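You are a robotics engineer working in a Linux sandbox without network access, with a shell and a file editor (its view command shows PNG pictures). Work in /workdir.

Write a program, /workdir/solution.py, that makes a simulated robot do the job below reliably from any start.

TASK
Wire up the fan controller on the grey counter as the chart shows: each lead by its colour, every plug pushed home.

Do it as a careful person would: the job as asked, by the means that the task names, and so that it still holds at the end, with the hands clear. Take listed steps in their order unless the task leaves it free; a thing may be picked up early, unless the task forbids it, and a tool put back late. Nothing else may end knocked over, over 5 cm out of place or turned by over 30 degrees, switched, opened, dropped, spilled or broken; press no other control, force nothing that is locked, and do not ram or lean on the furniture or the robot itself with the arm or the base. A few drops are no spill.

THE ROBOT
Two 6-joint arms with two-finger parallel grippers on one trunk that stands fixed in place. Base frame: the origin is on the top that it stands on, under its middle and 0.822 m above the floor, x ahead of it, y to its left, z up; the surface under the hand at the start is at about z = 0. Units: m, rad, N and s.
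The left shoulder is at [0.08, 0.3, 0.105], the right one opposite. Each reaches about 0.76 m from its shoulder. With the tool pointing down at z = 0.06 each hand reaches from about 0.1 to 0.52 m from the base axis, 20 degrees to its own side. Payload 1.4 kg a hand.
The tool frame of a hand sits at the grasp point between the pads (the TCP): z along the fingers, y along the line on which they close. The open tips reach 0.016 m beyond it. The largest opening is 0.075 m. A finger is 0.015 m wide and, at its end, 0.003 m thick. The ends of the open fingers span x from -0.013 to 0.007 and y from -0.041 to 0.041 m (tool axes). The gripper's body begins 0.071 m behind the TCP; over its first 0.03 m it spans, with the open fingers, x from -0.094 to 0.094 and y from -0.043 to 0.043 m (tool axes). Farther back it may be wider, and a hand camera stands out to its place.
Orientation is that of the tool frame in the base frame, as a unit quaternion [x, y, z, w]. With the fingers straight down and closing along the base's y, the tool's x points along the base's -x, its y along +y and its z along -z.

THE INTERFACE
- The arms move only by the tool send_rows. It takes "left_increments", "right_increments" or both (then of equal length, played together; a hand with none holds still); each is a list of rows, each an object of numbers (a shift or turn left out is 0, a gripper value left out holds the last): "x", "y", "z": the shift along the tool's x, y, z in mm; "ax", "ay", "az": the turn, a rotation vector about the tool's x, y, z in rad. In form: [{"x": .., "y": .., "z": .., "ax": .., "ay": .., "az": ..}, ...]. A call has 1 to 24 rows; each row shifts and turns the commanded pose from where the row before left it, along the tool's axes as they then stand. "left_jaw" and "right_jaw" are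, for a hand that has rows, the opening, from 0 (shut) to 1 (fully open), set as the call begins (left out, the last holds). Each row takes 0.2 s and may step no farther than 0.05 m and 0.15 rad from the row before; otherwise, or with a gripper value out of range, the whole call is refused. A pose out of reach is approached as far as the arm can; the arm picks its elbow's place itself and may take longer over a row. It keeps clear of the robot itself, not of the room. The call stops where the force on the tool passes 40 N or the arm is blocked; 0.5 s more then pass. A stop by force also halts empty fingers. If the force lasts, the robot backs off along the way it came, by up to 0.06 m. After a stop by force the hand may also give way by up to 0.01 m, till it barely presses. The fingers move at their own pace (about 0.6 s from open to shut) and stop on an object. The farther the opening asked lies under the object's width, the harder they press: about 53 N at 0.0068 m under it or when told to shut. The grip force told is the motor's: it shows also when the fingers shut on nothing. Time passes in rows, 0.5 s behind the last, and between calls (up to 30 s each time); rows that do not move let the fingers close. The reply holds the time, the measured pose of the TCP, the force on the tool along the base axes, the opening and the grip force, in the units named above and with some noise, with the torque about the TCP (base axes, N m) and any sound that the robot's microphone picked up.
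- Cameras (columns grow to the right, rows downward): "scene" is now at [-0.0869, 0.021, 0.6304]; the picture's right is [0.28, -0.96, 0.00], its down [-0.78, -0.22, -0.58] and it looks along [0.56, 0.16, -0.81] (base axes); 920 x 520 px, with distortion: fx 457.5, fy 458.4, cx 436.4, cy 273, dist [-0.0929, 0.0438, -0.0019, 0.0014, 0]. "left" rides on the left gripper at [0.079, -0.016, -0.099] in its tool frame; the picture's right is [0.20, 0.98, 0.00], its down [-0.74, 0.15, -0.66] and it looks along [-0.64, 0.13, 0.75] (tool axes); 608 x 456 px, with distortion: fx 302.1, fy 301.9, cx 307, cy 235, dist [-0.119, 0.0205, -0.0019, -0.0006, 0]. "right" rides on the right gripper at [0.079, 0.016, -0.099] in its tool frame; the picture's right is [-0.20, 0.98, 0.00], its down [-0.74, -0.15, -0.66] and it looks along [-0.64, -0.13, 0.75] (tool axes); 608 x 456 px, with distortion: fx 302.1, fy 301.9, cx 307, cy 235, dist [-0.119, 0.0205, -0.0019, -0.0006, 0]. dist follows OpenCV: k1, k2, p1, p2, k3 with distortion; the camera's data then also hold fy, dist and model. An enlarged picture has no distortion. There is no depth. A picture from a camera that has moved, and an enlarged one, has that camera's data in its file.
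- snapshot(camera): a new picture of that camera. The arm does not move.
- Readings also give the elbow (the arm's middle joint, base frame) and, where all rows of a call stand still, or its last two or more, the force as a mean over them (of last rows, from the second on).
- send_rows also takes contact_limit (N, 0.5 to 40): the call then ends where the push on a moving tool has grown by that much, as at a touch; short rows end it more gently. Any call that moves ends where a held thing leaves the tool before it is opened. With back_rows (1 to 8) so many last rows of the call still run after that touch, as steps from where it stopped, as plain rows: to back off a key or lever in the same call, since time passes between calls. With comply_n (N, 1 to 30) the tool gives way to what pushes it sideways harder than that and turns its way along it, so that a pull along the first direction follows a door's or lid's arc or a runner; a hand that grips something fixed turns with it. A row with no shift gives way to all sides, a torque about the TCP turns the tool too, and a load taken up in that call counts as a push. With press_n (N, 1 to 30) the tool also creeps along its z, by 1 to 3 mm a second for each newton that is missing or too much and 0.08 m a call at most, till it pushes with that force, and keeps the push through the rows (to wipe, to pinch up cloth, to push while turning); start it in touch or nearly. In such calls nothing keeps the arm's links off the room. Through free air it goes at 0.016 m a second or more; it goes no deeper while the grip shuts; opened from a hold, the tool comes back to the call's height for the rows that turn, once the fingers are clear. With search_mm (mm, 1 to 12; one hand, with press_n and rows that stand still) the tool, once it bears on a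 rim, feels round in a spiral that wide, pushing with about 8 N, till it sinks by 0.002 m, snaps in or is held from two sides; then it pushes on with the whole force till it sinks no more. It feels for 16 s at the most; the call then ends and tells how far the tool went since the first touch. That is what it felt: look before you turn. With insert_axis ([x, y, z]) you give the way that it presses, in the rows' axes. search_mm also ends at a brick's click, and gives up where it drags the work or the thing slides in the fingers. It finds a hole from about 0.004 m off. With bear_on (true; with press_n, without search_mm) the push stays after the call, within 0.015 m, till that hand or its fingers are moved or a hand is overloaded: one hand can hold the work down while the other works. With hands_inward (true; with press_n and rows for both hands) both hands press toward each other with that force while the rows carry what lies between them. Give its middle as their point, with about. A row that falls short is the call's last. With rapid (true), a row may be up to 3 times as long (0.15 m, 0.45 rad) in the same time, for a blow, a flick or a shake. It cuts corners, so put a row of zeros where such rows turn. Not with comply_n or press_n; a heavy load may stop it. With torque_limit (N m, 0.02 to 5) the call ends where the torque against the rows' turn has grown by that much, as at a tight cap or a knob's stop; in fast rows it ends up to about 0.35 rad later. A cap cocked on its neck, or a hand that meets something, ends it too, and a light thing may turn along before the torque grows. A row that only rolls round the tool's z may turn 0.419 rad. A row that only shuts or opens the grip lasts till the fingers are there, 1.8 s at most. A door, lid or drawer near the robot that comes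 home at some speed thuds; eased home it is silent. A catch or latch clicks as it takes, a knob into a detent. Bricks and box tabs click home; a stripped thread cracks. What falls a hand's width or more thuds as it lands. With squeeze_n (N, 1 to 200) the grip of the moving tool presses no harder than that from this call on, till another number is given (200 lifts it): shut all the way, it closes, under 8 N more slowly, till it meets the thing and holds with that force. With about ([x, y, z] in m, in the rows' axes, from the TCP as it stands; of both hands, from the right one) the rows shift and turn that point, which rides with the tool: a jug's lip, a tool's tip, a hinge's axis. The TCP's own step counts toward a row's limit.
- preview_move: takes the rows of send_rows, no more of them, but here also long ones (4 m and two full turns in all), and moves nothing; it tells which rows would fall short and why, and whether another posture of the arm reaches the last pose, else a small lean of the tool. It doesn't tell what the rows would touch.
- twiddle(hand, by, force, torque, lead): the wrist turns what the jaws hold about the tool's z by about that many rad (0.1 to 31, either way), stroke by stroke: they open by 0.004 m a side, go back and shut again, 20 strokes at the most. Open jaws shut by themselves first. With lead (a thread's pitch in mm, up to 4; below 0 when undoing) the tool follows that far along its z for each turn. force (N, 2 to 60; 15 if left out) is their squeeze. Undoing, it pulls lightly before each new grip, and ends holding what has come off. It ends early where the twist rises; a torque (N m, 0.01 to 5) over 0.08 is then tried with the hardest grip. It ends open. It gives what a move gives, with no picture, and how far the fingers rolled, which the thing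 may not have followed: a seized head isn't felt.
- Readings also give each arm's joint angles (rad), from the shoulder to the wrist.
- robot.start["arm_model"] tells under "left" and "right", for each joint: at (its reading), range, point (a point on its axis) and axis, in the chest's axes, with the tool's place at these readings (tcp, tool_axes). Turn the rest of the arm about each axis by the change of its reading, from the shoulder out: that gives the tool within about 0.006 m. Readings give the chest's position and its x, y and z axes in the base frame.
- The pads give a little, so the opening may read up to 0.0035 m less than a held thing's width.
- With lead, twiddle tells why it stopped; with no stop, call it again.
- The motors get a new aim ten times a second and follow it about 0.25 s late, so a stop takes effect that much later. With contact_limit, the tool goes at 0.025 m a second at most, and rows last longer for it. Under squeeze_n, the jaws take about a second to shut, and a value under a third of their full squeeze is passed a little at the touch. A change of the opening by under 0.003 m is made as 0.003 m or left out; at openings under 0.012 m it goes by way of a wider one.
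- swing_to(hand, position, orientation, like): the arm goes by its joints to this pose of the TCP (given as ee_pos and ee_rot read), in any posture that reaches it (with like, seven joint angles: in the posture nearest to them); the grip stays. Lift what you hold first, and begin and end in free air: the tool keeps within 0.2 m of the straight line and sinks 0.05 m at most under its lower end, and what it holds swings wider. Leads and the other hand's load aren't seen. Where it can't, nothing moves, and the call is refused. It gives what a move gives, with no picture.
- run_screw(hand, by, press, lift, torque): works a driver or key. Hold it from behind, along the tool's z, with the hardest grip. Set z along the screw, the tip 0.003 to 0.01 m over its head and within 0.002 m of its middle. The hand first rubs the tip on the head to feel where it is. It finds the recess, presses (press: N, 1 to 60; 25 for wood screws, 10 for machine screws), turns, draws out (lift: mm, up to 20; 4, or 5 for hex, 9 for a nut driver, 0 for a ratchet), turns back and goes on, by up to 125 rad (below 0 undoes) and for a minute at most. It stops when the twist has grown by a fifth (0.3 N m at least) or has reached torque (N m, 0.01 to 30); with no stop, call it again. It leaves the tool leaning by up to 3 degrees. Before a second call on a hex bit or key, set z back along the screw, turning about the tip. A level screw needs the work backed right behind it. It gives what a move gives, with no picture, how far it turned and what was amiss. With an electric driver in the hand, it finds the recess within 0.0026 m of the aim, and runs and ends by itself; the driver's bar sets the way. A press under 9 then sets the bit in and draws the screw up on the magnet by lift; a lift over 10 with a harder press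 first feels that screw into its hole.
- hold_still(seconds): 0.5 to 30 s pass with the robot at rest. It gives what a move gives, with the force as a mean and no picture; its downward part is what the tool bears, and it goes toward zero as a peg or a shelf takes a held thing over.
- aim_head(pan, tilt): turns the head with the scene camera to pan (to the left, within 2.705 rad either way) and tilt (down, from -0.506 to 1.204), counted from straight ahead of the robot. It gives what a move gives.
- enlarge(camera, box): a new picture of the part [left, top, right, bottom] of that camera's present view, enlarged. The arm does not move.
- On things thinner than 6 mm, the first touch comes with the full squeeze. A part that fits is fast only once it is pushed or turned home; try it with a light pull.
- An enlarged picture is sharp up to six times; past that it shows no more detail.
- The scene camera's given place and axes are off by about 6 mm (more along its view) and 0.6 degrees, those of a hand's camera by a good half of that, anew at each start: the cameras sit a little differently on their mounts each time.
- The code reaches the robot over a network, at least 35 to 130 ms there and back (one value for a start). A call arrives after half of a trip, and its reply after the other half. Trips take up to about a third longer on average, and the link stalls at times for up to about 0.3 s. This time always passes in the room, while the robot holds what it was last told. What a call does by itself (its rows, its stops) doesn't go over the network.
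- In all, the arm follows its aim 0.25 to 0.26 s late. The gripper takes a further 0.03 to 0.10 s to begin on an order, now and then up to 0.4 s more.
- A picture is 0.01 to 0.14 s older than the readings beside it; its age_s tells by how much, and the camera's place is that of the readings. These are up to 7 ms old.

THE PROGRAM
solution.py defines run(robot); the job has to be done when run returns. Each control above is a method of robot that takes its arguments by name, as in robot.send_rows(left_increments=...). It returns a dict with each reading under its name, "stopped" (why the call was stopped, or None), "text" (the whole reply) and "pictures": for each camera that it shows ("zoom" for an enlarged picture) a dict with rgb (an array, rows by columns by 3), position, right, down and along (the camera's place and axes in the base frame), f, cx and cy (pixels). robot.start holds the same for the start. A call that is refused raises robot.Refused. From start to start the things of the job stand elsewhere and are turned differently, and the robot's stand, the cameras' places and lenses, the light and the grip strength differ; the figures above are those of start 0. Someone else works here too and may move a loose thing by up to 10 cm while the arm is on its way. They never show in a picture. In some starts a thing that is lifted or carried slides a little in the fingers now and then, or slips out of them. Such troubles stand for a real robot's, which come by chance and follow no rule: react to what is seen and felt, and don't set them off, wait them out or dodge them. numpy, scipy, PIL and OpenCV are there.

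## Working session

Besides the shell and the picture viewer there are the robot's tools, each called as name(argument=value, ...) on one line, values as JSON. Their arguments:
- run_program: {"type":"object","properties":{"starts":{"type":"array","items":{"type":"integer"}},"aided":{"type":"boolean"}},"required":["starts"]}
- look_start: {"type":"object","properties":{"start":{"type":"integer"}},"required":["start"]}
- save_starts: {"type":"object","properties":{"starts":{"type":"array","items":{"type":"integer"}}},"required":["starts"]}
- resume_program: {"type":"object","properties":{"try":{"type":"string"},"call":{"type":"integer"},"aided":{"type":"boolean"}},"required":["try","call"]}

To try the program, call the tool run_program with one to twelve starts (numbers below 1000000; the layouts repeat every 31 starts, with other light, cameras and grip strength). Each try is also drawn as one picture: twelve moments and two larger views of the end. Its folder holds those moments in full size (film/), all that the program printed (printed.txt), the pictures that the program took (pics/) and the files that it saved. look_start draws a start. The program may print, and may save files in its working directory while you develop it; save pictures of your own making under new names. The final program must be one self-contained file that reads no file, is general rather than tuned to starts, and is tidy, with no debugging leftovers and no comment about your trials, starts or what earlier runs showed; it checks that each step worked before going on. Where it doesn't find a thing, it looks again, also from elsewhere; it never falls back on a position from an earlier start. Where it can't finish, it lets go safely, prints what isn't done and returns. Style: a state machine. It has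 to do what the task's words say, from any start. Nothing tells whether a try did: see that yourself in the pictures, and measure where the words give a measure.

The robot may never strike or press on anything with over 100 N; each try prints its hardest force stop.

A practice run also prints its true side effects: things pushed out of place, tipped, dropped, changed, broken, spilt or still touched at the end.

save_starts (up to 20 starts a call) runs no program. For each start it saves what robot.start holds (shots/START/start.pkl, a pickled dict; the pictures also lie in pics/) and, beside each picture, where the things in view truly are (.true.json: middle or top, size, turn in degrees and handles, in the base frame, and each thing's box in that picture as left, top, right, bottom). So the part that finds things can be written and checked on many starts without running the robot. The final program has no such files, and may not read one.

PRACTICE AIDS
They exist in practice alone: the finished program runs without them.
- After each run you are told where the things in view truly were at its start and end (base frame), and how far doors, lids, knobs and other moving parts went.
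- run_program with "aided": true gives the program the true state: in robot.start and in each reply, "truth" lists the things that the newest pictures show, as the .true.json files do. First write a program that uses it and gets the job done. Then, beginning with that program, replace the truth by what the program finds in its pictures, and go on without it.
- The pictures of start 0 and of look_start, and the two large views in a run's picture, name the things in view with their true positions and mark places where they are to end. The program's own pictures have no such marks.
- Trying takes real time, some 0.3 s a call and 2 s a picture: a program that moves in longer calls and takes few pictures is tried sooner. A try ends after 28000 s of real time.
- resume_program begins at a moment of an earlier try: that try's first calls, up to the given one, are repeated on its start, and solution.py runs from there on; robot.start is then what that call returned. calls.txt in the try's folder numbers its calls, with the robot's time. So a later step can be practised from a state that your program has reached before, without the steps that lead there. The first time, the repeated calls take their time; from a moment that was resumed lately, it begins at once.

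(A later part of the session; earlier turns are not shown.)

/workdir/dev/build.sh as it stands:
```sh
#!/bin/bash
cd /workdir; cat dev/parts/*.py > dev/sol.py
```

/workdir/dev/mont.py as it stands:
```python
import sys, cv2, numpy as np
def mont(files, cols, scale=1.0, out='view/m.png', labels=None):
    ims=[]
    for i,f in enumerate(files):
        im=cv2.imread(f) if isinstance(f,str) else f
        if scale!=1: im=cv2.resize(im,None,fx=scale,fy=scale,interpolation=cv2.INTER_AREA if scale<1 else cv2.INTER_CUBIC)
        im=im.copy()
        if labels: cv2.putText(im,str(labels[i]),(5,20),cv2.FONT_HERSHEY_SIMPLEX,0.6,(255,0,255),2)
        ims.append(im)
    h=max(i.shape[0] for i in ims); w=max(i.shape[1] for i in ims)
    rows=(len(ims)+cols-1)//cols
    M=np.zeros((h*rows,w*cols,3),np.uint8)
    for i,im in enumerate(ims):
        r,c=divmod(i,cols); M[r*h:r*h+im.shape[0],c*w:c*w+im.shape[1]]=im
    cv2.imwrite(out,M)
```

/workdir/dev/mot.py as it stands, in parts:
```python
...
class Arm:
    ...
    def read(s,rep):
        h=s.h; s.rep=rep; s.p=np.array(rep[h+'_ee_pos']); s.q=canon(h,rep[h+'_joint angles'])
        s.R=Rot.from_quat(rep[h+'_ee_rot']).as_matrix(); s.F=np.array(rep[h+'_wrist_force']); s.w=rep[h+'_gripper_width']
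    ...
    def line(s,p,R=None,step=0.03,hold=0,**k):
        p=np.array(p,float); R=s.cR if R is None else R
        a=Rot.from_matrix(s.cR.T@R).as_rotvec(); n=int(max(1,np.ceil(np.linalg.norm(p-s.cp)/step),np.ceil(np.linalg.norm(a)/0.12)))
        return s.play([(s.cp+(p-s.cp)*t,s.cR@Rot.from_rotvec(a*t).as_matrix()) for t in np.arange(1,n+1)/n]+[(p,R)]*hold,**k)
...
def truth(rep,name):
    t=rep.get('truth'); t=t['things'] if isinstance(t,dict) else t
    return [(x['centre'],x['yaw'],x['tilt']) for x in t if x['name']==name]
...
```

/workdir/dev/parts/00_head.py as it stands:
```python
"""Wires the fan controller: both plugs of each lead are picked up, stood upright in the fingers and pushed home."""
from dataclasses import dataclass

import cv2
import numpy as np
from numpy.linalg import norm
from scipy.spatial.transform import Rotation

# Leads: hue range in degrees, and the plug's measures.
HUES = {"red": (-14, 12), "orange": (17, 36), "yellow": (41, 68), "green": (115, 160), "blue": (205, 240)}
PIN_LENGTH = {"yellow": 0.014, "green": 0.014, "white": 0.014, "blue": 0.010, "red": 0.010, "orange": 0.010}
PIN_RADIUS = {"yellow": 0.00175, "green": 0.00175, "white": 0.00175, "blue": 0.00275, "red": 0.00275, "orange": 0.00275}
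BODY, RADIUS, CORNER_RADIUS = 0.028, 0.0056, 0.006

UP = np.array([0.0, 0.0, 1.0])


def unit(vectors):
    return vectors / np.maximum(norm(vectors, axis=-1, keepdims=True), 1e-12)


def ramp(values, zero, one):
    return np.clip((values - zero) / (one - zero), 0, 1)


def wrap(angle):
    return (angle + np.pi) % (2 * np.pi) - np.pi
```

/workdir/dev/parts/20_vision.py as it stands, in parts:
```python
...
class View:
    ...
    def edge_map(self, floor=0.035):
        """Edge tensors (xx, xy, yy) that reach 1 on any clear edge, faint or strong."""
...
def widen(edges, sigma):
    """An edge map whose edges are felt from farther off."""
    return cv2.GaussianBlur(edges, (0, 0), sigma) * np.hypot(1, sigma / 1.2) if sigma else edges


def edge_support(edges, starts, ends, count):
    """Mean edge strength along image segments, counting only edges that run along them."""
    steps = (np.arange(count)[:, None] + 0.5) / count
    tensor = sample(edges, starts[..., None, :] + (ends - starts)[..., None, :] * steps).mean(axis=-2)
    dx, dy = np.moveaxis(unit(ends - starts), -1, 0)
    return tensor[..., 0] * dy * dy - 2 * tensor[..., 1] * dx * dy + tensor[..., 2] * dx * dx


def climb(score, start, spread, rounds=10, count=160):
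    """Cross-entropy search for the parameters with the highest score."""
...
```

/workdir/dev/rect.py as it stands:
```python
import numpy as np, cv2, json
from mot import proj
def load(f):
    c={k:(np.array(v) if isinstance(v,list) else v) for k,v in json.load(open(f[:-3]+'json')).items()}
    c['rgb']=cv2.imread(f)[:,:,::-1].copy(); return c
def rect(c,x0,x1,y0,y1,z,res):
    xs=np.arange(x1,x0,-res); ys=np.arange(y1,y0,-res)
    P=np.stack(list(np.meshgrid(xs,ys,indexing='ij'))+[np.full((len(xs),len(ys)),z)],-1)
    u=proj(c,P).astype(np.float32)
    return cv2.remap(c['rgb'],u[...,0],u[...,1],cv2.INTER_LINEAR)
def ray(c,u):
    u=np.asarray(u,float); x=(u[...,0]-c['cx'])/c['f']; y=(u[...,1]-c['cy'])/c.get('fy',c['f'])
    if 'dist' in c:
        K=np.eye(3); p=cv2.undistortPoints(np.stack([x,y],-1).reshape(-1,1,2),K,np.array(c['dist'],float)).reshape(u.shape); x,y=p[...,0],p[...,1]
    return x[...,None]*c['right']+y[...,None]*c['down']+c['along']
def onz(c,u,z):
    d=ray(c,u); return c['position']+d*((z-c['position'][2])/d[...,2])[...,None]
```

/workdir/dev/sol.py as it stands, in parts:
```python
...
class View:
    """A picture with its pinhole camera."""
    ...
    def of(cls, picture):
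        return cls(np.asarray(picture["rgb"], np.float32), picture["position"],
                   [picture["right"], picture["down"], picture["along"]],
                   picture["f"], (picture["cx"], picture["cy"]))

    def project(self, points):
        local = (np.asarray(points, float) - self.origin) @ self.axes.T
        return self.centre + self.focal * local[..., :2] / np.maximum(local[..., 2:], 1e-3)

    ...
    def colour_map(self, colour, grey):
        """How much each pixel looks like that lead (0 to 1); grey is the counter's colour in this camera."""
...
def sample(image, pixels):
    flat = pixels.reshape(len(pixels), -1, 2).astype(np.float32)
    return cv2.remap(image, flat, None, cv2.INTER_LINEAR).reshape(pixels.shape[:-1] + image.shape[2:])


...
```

View /workdir/view/m0.png

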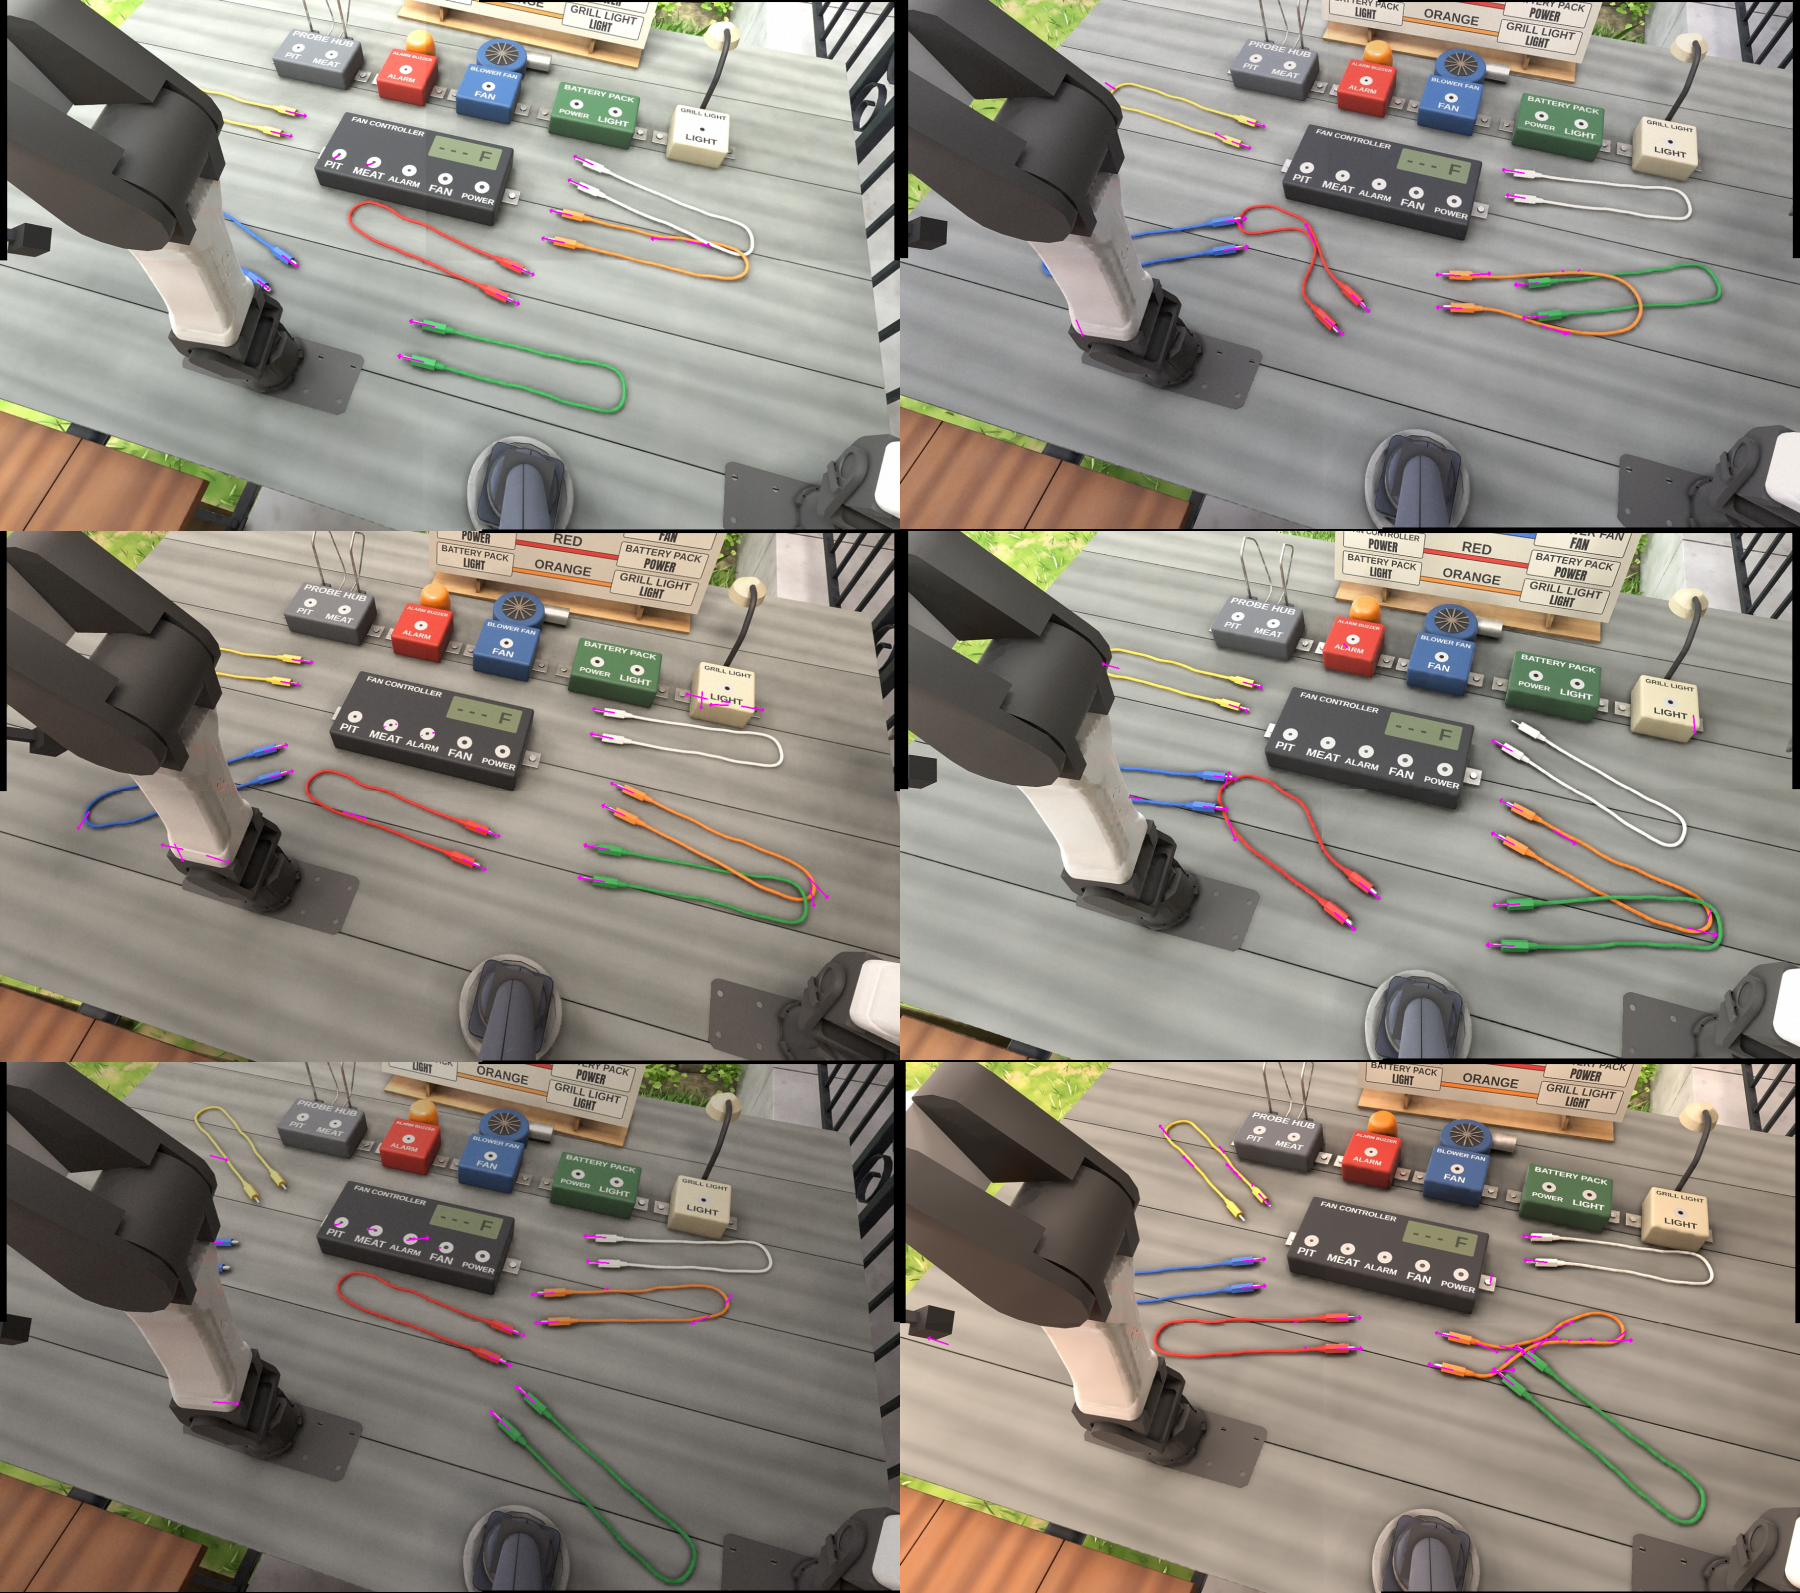

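```bash
cd /workdir; cat > dev/data.py <<'E'
import sys,glob,pickle,time; sys.path.insert(0,'/workdir/dev')
from sol import *
from rect import load
from mont import mont
def mosaic(vs):
    f=vs[0].focal
    lo=np.min([-v.centre/v.focal for v in vs],0); hi=np.max([(np.array(v.rgb.shape[1::-1])-v.centre)/v.focal for v in vs],0)
    size=((hi-lo)*f).astype(int); M=np.zeros((size[1],size[0],3),np.float32)
    for v in vs:
        s=f/v.focal; A=np.array([[s,0,-lo[0]*f-s*v.centre[0]],[0,s,-lo[1]*f-s*v.centre[1]]])
        cv2.warpAffine(v.rgb,A,tuple(size),M,borderMode=cv2.BORDER_TRANSPARENT)
    return View(M,vs[0].origin,vs[0].axes,f,-lo*f)
def scenes():
    for d in sorted(glob.glob('/workdir/runs/016_*')):
        T=pickle.load(open(d+'/truth.pkl','rb'))
        V=mosaic([View.of(load(d+'/pics/%03d_zoom.png'%i)) for i in (7,8,9,10)])
        g=np.stack(np.meshgrid(np.linspace(0.1,0.45,40),np.linspace(-0.2,0.2,40),[0]),-1).reshape(-1,1,3)
        yield d,T,V,np.median(sample(V.rgb,V.project(g))[:,0],0)
def bgr(V): return np.ascontiguousarray(np.clip(V.rgb,0,255)[:,:,::-1].astype(np.uint8))
E
python - <<'E'
import sys; sys.path.insert(0,'/workdir/dev')
from data import *
rows=[]
for d,T,V,grey in scenes():
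    row=[]
    for c in ('yellow','white'):
        p=np.mean([x['centre'] for x in T if x['name']==c+' plug'],0); u=V.project(p).astype(int)
        sl=np.s_[u[1]-60:u[1]+60,u[0]-75:u[0]+75]
        rgb=cv2.GaussianBlur(V.rgb,(0,0),0.7)[sl]/grey.astype(np.float32); h=cv2.cvtColor(rgb,cv2.COLOR_RGB2HSV)
        if c=='yellow':
            m=h[...,1]>0.25; print(d[-7:],np.percentile(h[m],[10,50,90],axis=0).T.round(2).tolist(),np.median(h[~m],0).round(2))
        else: print('    white',np.percentile(rgb.min(2),[20,50,80,95,99]).round(2))
        row+=[bgr(V)[sl],cv2.cvtColor((V.colour_map(c,grey)[sl]*255).astype(np.uint8),cv2.COLOR_GRAY2BGR)]
    rows+=row
mont(rows,8,1.5,'/workdir/view/m0.png')
E
```

```text
start10 [[43.85, 56.22, 57.86], [0.28, 0.42, 0.47], [0.75, 1.37, 1.39]] [93.27  0.01  1.16]
    white [0.91 1.03 1.12 1.36 1.37]
start17 [[43.8, 53.51, 55.59], [0.29, 0.44, 0.53], [0.88, 1.57, 1.6]] [126.77   0.01   1.15]
    white [0.93 1.01 1.13 1.53 1.55]
start23 [[41.66, 51.24, 62.79], [0.31, 0.51, 0.65], [0.71, 1.55, 1.61]] [160.15   0.01   1.09]
    white [0.86 1.05 1.14 1.57 1.59]
start26 [[42.11, 53.84, 58.07], [0.3, 0.45, 0.54], [0.77, 1.69, 1.72]] [263.42   0.02   1.09]
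    white [0.74 0.93 1.02 1.67 1.71]
start30 [[42.95, 59.87, 64.93], [0.26, 0.32, 0.49], [1.08, 1.55, 1.64]] [68.16  0.01  1.19]
    white [0.87 1.02 1.13 1.57 1.6 ]
_start5 [[42.18, 62.07, 69.98], [0.34, 0.44, 0.52], [0.85, 1.54, 1.73]] [48.78  0.01  1.08]
    white [0.51 0.9  1.   1.42 1.6 ]
```

View /workdir/view/m0.png

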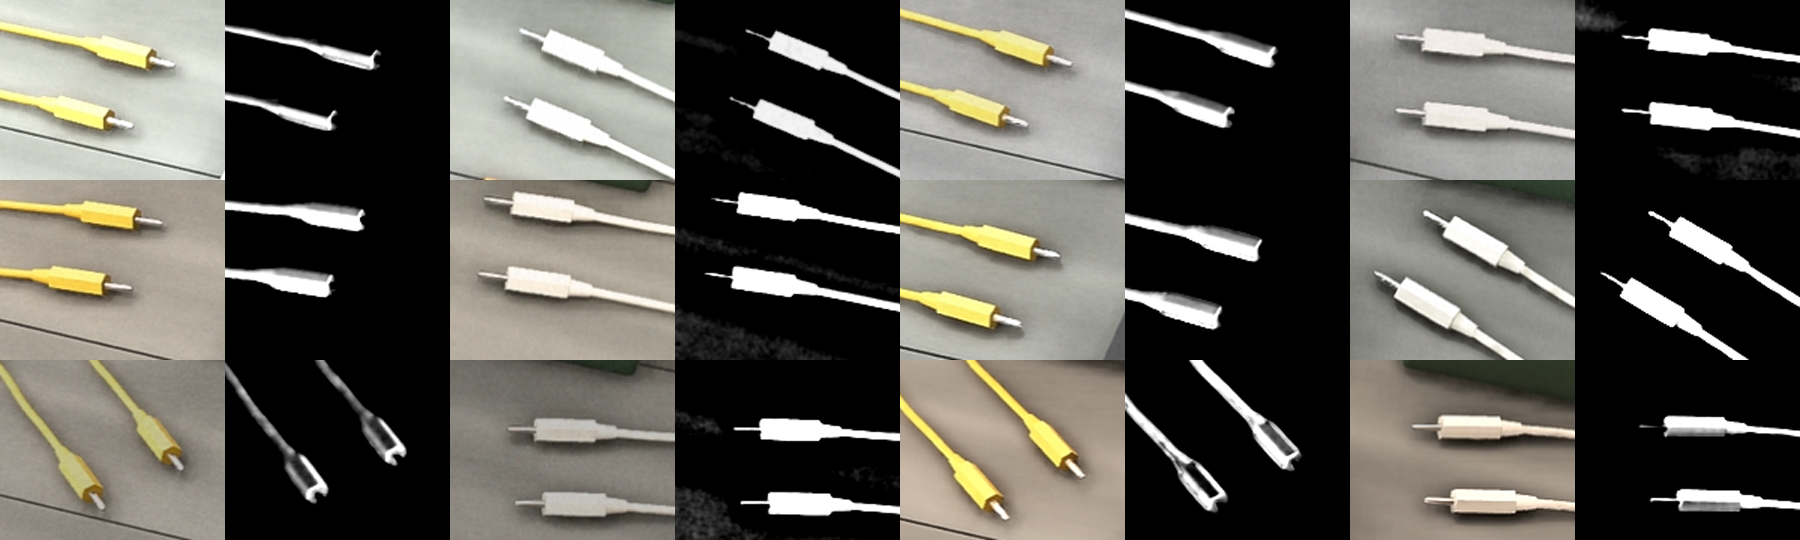

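```bash
cd /workdir; python - <<'E'
import sys; sys.path.insert(0,'/workdir/dev')
from data import *
c=load('runs/016_start10/pics/013_zoom.png'); V=View.of(c); print({k:v for k,v in c.items() if k!='rgb'})
im=bgr(V); im=np.clip((im/255.)**0.6*255,0,255).astype(np.uint8)
out=[]
for x0,y0 in ((0,115),(455,190)):
    cr=cv2.resize(im[y0:y0+150,x0:x0+150],None,fx=6,fy=6,interpolation=cv2.INTER_CUBIC)
    for k in range(0,150,10):
        cv2.line(cr,(k*6+3,0),(k*6+3,10),(0,255,255)); cv2.putText(cr,str(x0+k),(k*6-8,24),0,0.4,(0,255,255)); cv2.line(cr,(0,k*6+3),(10,k*6+3),(0,255,255)); cv2.putText(cr,str(y0+k),(12,k*6+7),0,0.4,(0,255,255))
    out.append(cr)
mont(out,2,1,'view/m0.png')
E
```

```text
{'position': array([0.1275, 0.2299, 0.169 ]), 'right': array([ 0.3858,  0.9226, -0.0106]), 'down': array([ 0.6947, -0.2828,  0.6614]), 'along': array([ 0.6071, -0.2626, -0.75  ]), 'f': 739.0, 'cx': 303.5, 'cy': 265.2, 'age_s': 0.021}
```

View /workdir/view/m0.png

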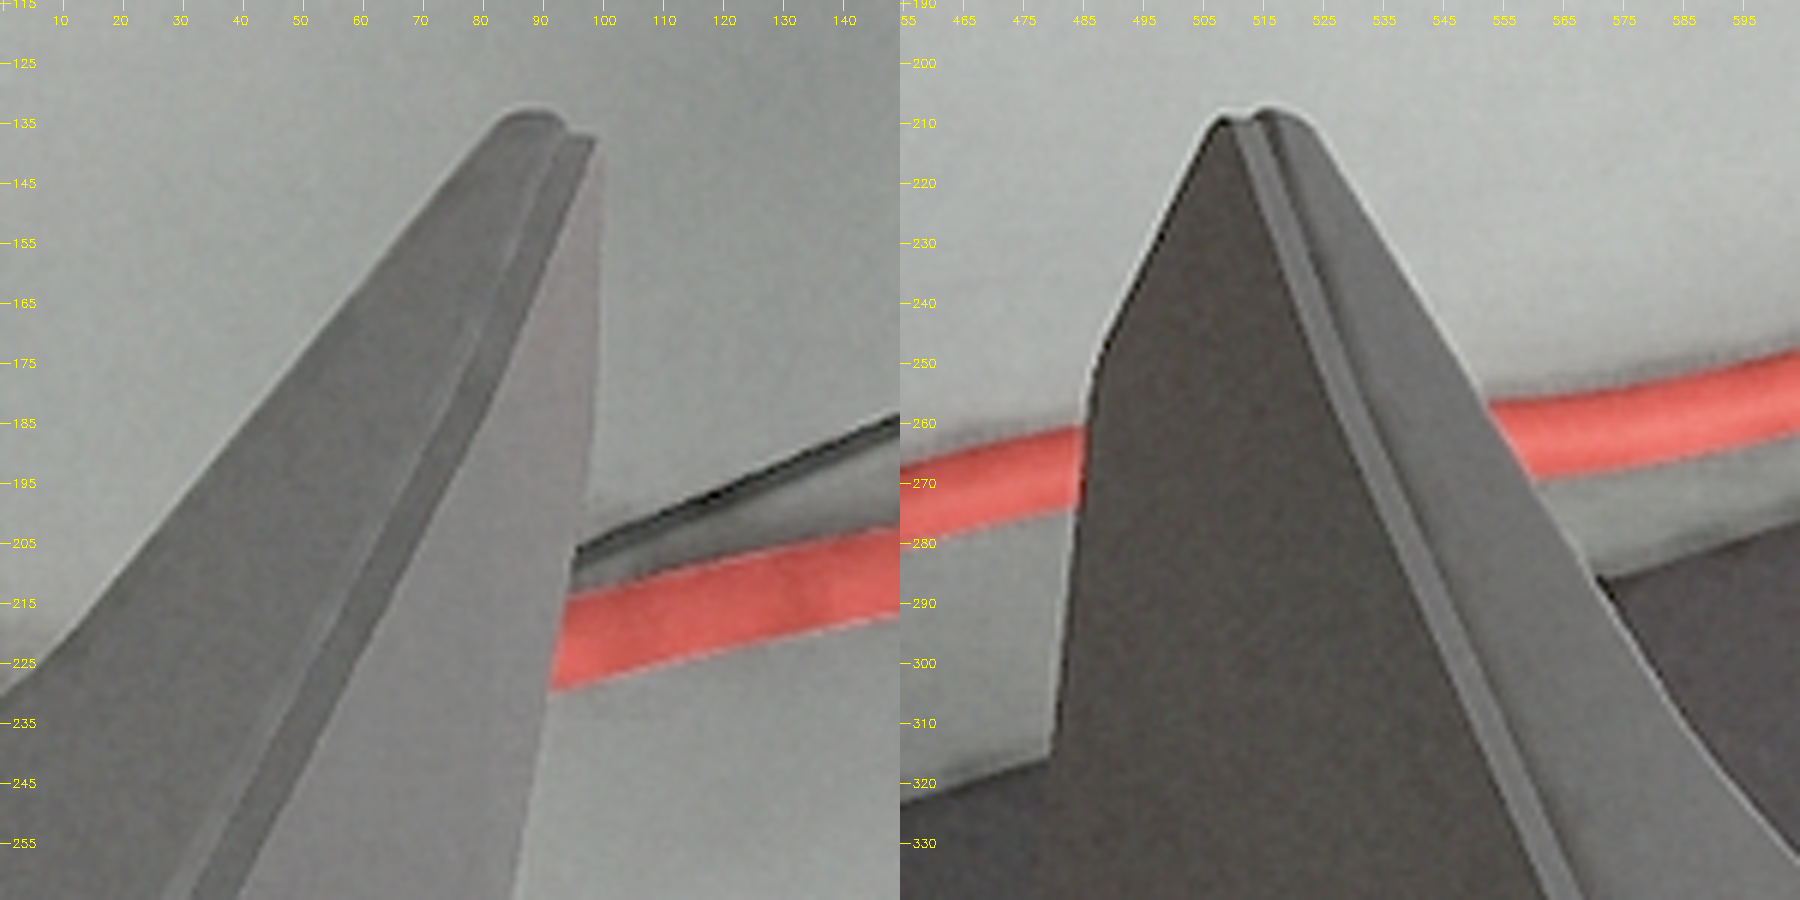

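```bash
cd /workdir; cat > dev/t3.py <<'E'
import sys; sys.path.insert(0,'/workdir/dev')
from data import *
from scipy.optimize import least_squares
np.set_printoptions(precision=4,suppress=True)
AX={'left':np.array([[0.20,0.98,0],[-0.74,0.15,-0.66],[-0.64,0.13,0.75]]),'right':np.array([[-0.20,0.98,0],[-0.74,-0.15,-0.66],[-0.64,-0.13,0.75]])}
st=pickle.load(open('shots/0/start.pkl','rb'))
for h in AX:
    R=Rotation.from_quat(st[h+'_ee_rot']).as_matrix(); v=View.of(st['pictures'][h]); AX[h]=v.axes@R; print(h,AX[h],R.T@(v.origin-st[h+'_ee_pos']))
def tv(f,h):
    V=View.of(load(f)); return View(V.rgb,[0.079,-0.016 if h=='left' else 0.016,-0.099],AX[h],V.focal,V.centre)
V=tv('runs/016_start10/pics/013_zoom.png','left')
r=least_squares(lambda a:(V.project([a+[0,0.0375,0],a-[0,0.0375,0]])-[[508.5,209],[99,137.5]]).ravel(),[0,0,0.016]); A=r.x; print(A,r.fun)
def plane(u,k,val): d=V.ray(u); return V.origin+d*(val-V.origin[k])/d[k]-[0,A[1],0]
for n,u in dict(B=(487,250),C=(479.5,315),D=(563,339)).items(): print(n,plane(u,1,A[1]+0.0375))
for n,u in dict(B=(99,175),C=(85,264),D=(39,264)).items(): print(n,plane(u,1,A[1]-0.0375))
for u in ((523,211),(570,285),(83,135),(10,220),(516,207.5),(88,133)): print(u,plane(u,0,A[0]+0.001))
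E
python dev/t3.py
```

```text
left [[ 0.2034  0.9791  0.0006]
 [-0.7387  0.1539 -0.6562]
 [-0.6425  0.1331  0.7546]] [ 0.0777 -0.0153 -0.0995]
right [[-0.2013  0.9795  0.0015]
 [-0.7389 -0.1509 -0.6566]
 [-0.643  -0.1334  0.7542]] [ 0.0791  0.0168 -0.1006]
[0.0062 0.0005 0.0116] [ 0.0169 -0.0968 -0.0156  0.0898]
B [-0.0045  0.0375  0.0123]
C [-0.0134  0.0375  0.0029]
D [ 0.0082  0.0375 -0.0233]
B [-0.0025 -0.0375  0.0127]
C [-0.0149 -0.0375  0.0021]
D [ 0.0102 -0.0375 -0.0262]
(523, 211) [0.0072 0.0396 0.0103]
(570, 285) [ 0.0072  0.0433 -0.0091]
(83, 135) [ 0.0072 -0.0399  0.0101]
(10, 220) [ 0.0072 -0.0446 -0.0148]
(516, 207.5) [0.0072 0.0384 0.011 ]
(88, 133) [ 0.0072 -0.0392  0.011 ]
```

```bash
cd /workdir; cat >> dev/parts/20_vision.py <<'E'


def fit_hand_camera(views):
    """Where a hand camera truly sits (tool frame), from the edges of the open fingers; also the fit's score."""
    edges = sum(view.edge_map() for view in views) / len(views)
    lines = np.concatenate([FINGER_EDGES, FINGER_EDGES * [1, -1, 1]])

    def score(shifts, edges):
        ends = views[0].project(lines - shifts[:, None, None, :])
        return edge_support(edges, ends[:, :, 0], ends[:, :, 1], 12).mean(axis=1)

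    grid = np.stack(np.meshgrid(*[np.linspace(-0.012, 0.012, 21)] * 3), axis=-1).reshape(-1, 3)
    fits = [climb(lambda shifts: score(shifts, edges), shift, [0.0007] * 3, 6, 80)
            for shift in grid[np.argsort(-score(grid, widen(edges, 3)))[:8]]]
    shift, value = max(fits, key=lambda fit: fit[1])
    return views[0].origin + shift, value
E
cat >> dev/parts/00_head.py <<'E'


# Edges of an open finger that its hand camera sees (tool frame).
FINGER_EDGES = np.array([
    [[0.0065, 0.0375, 0.0158], [-0.0035, 0.0375, 0.0165]], [[-0.0035, 0.0375, 0.0165], [-0.014, 0.0375, 0.0067]],
    [[0.0065, 0.0375, 0.0158], [0.009, 0.0375, -0.020]], [[0.0075, 0.0397, 0.0144], [0.0075, 0.0437, -0.007]],
    [[0.0075, 0.038, 0.0153], [0.0075, 0.0394, 0.0153]]])
E
dev/build.sh; cat > dev/t4.py <<'E'
exec(open('/workdir/dev/t3.py').read().split('V=tv')[0])
import sol
from scipy.optimize import minimize
Vs=[tv(f,h) for h,n in (('left','013'),('right','017')) for f in sorted(glob.glob('runs/016*/pics/%s_zoom.png'%n))]
E=[v.edge_map() for v in Vs]
for it in range(3):
    S=[fit_hand_camera([v]) for v in Vs]; sh=np.array([s[0]-v.origin for s,v in zip(S,Vs)]); print(np.round([s[1] for s in S],2),sh.mean(0),sh.std(0))
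    for k in range(5):
        def sc(T):
            L=sol.FINGER_EDGES[k]+T.reshape(-1,2,3); L=np.stack([L,L*[1,-1,1]],1)
            return sum(edge_support(e,*np.moveaxis(v.project(L-s),2,0),12).mean(1) for v,e,s in zip(Vs,E,sh))/12-((T/0.001)**2).sum(1)*0.01
        b,val=climb(sc,np.zeros(6),[0.0004]*6,10,100); sol.FINGER_EDGES[k]+=b.reshape(2,3)
print(sh*1000); print(sol.FINGER_EDGES.round(4).tolist())
ims=[]
for v,s in zip(Vs,sh):
    im=bgr(v)
    for a,b in v.project(np.concatenate([sol.FINGER_EDGES,sol.FINGER_EDGES*[1,-1,1]])-s): cv2.line(im,tuple((a*16).astype(int)),tuple((b*16).astype(int)),(255,0,255),1,cv2.LINE_AA,4)
    ims.append(im[70:340])
mont(ims,3,1,'view/m0.png')
E
python dev/t4.py
```

```text
left [[ 0.2034  0.9791  0.0006]
 [-0.7387  0.1539 -0.6562]
 [-0.6425  0.1331  0.7546]] [ 0.0777 -0.0153 -0.0995]
right [[-0.2013  0.9795  0.0015]
 [-0.7389 -0.1509 -0.6566]
 [-0.643  -0.1334  0.7542]] [ 0.0791  0.0168 -0.1006]
[0.54 0.56 0.49 0.45 0.59 0.52 0.63 0.59 0.67 0.59 0.59 0.61] [ 0.0012 -0.0004  0.0004] [0.0025 0.0021 0.0026]
[0.73 0.71 0.55 0.58 0.72 0.72 0.8  0.71 0.85 0.77 0.75 0.77] [ 0.0012 -0.0004  0.0004] [0.0025 0.0021 0.0027]
[0.73 0.71 0.56 0.6  0.71 0.74 0.81 0.71 0.85 0.78 0.77 0.78] [ 0.0012 -0.0004  0.0003] [0.0025 0.0021 0.0027]
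[[ 0.5358 -0.5512  3.9051]
 [ 4.0406 -0.9624 -0.1343]
 [ 1.3999 -1.3257 -3.6309]
 [ 2.8984 -2.5124 -2.2757]
 [-3.8252 -1.3482  3.8829]
 [-0.8173 -2.3726  3.1824]
 [-1.2886 -3.2608  0.4528]
 [ 1.4129  3.1066  2.1071]
 [ 4.6748  0.9406 -2.0648]
 [ 3.1932  1.1652  0.1714]
 [-1.3799  3.8035 -4.0487]
 [ 3.6769 -1.3762  2.4681]]
[[[0.0045, 0.0373, 0.0158], [-0.0036, 0.0373, 0.0159]], [[-0.0033, 0.0373, 0.0164], [-0.0134, 0.0375, 0.0061]], [[0.0072, 0.0368, 0.0152], [0.007, 0.0387, -0.0199]], [[0.0072, 0.0402, 0.0144], [0.0069, 0.0442, -0.0069]], [[0.0072, 0.0383, 0.0152], [0.0074, 0.0383, 0.0152]]]
```

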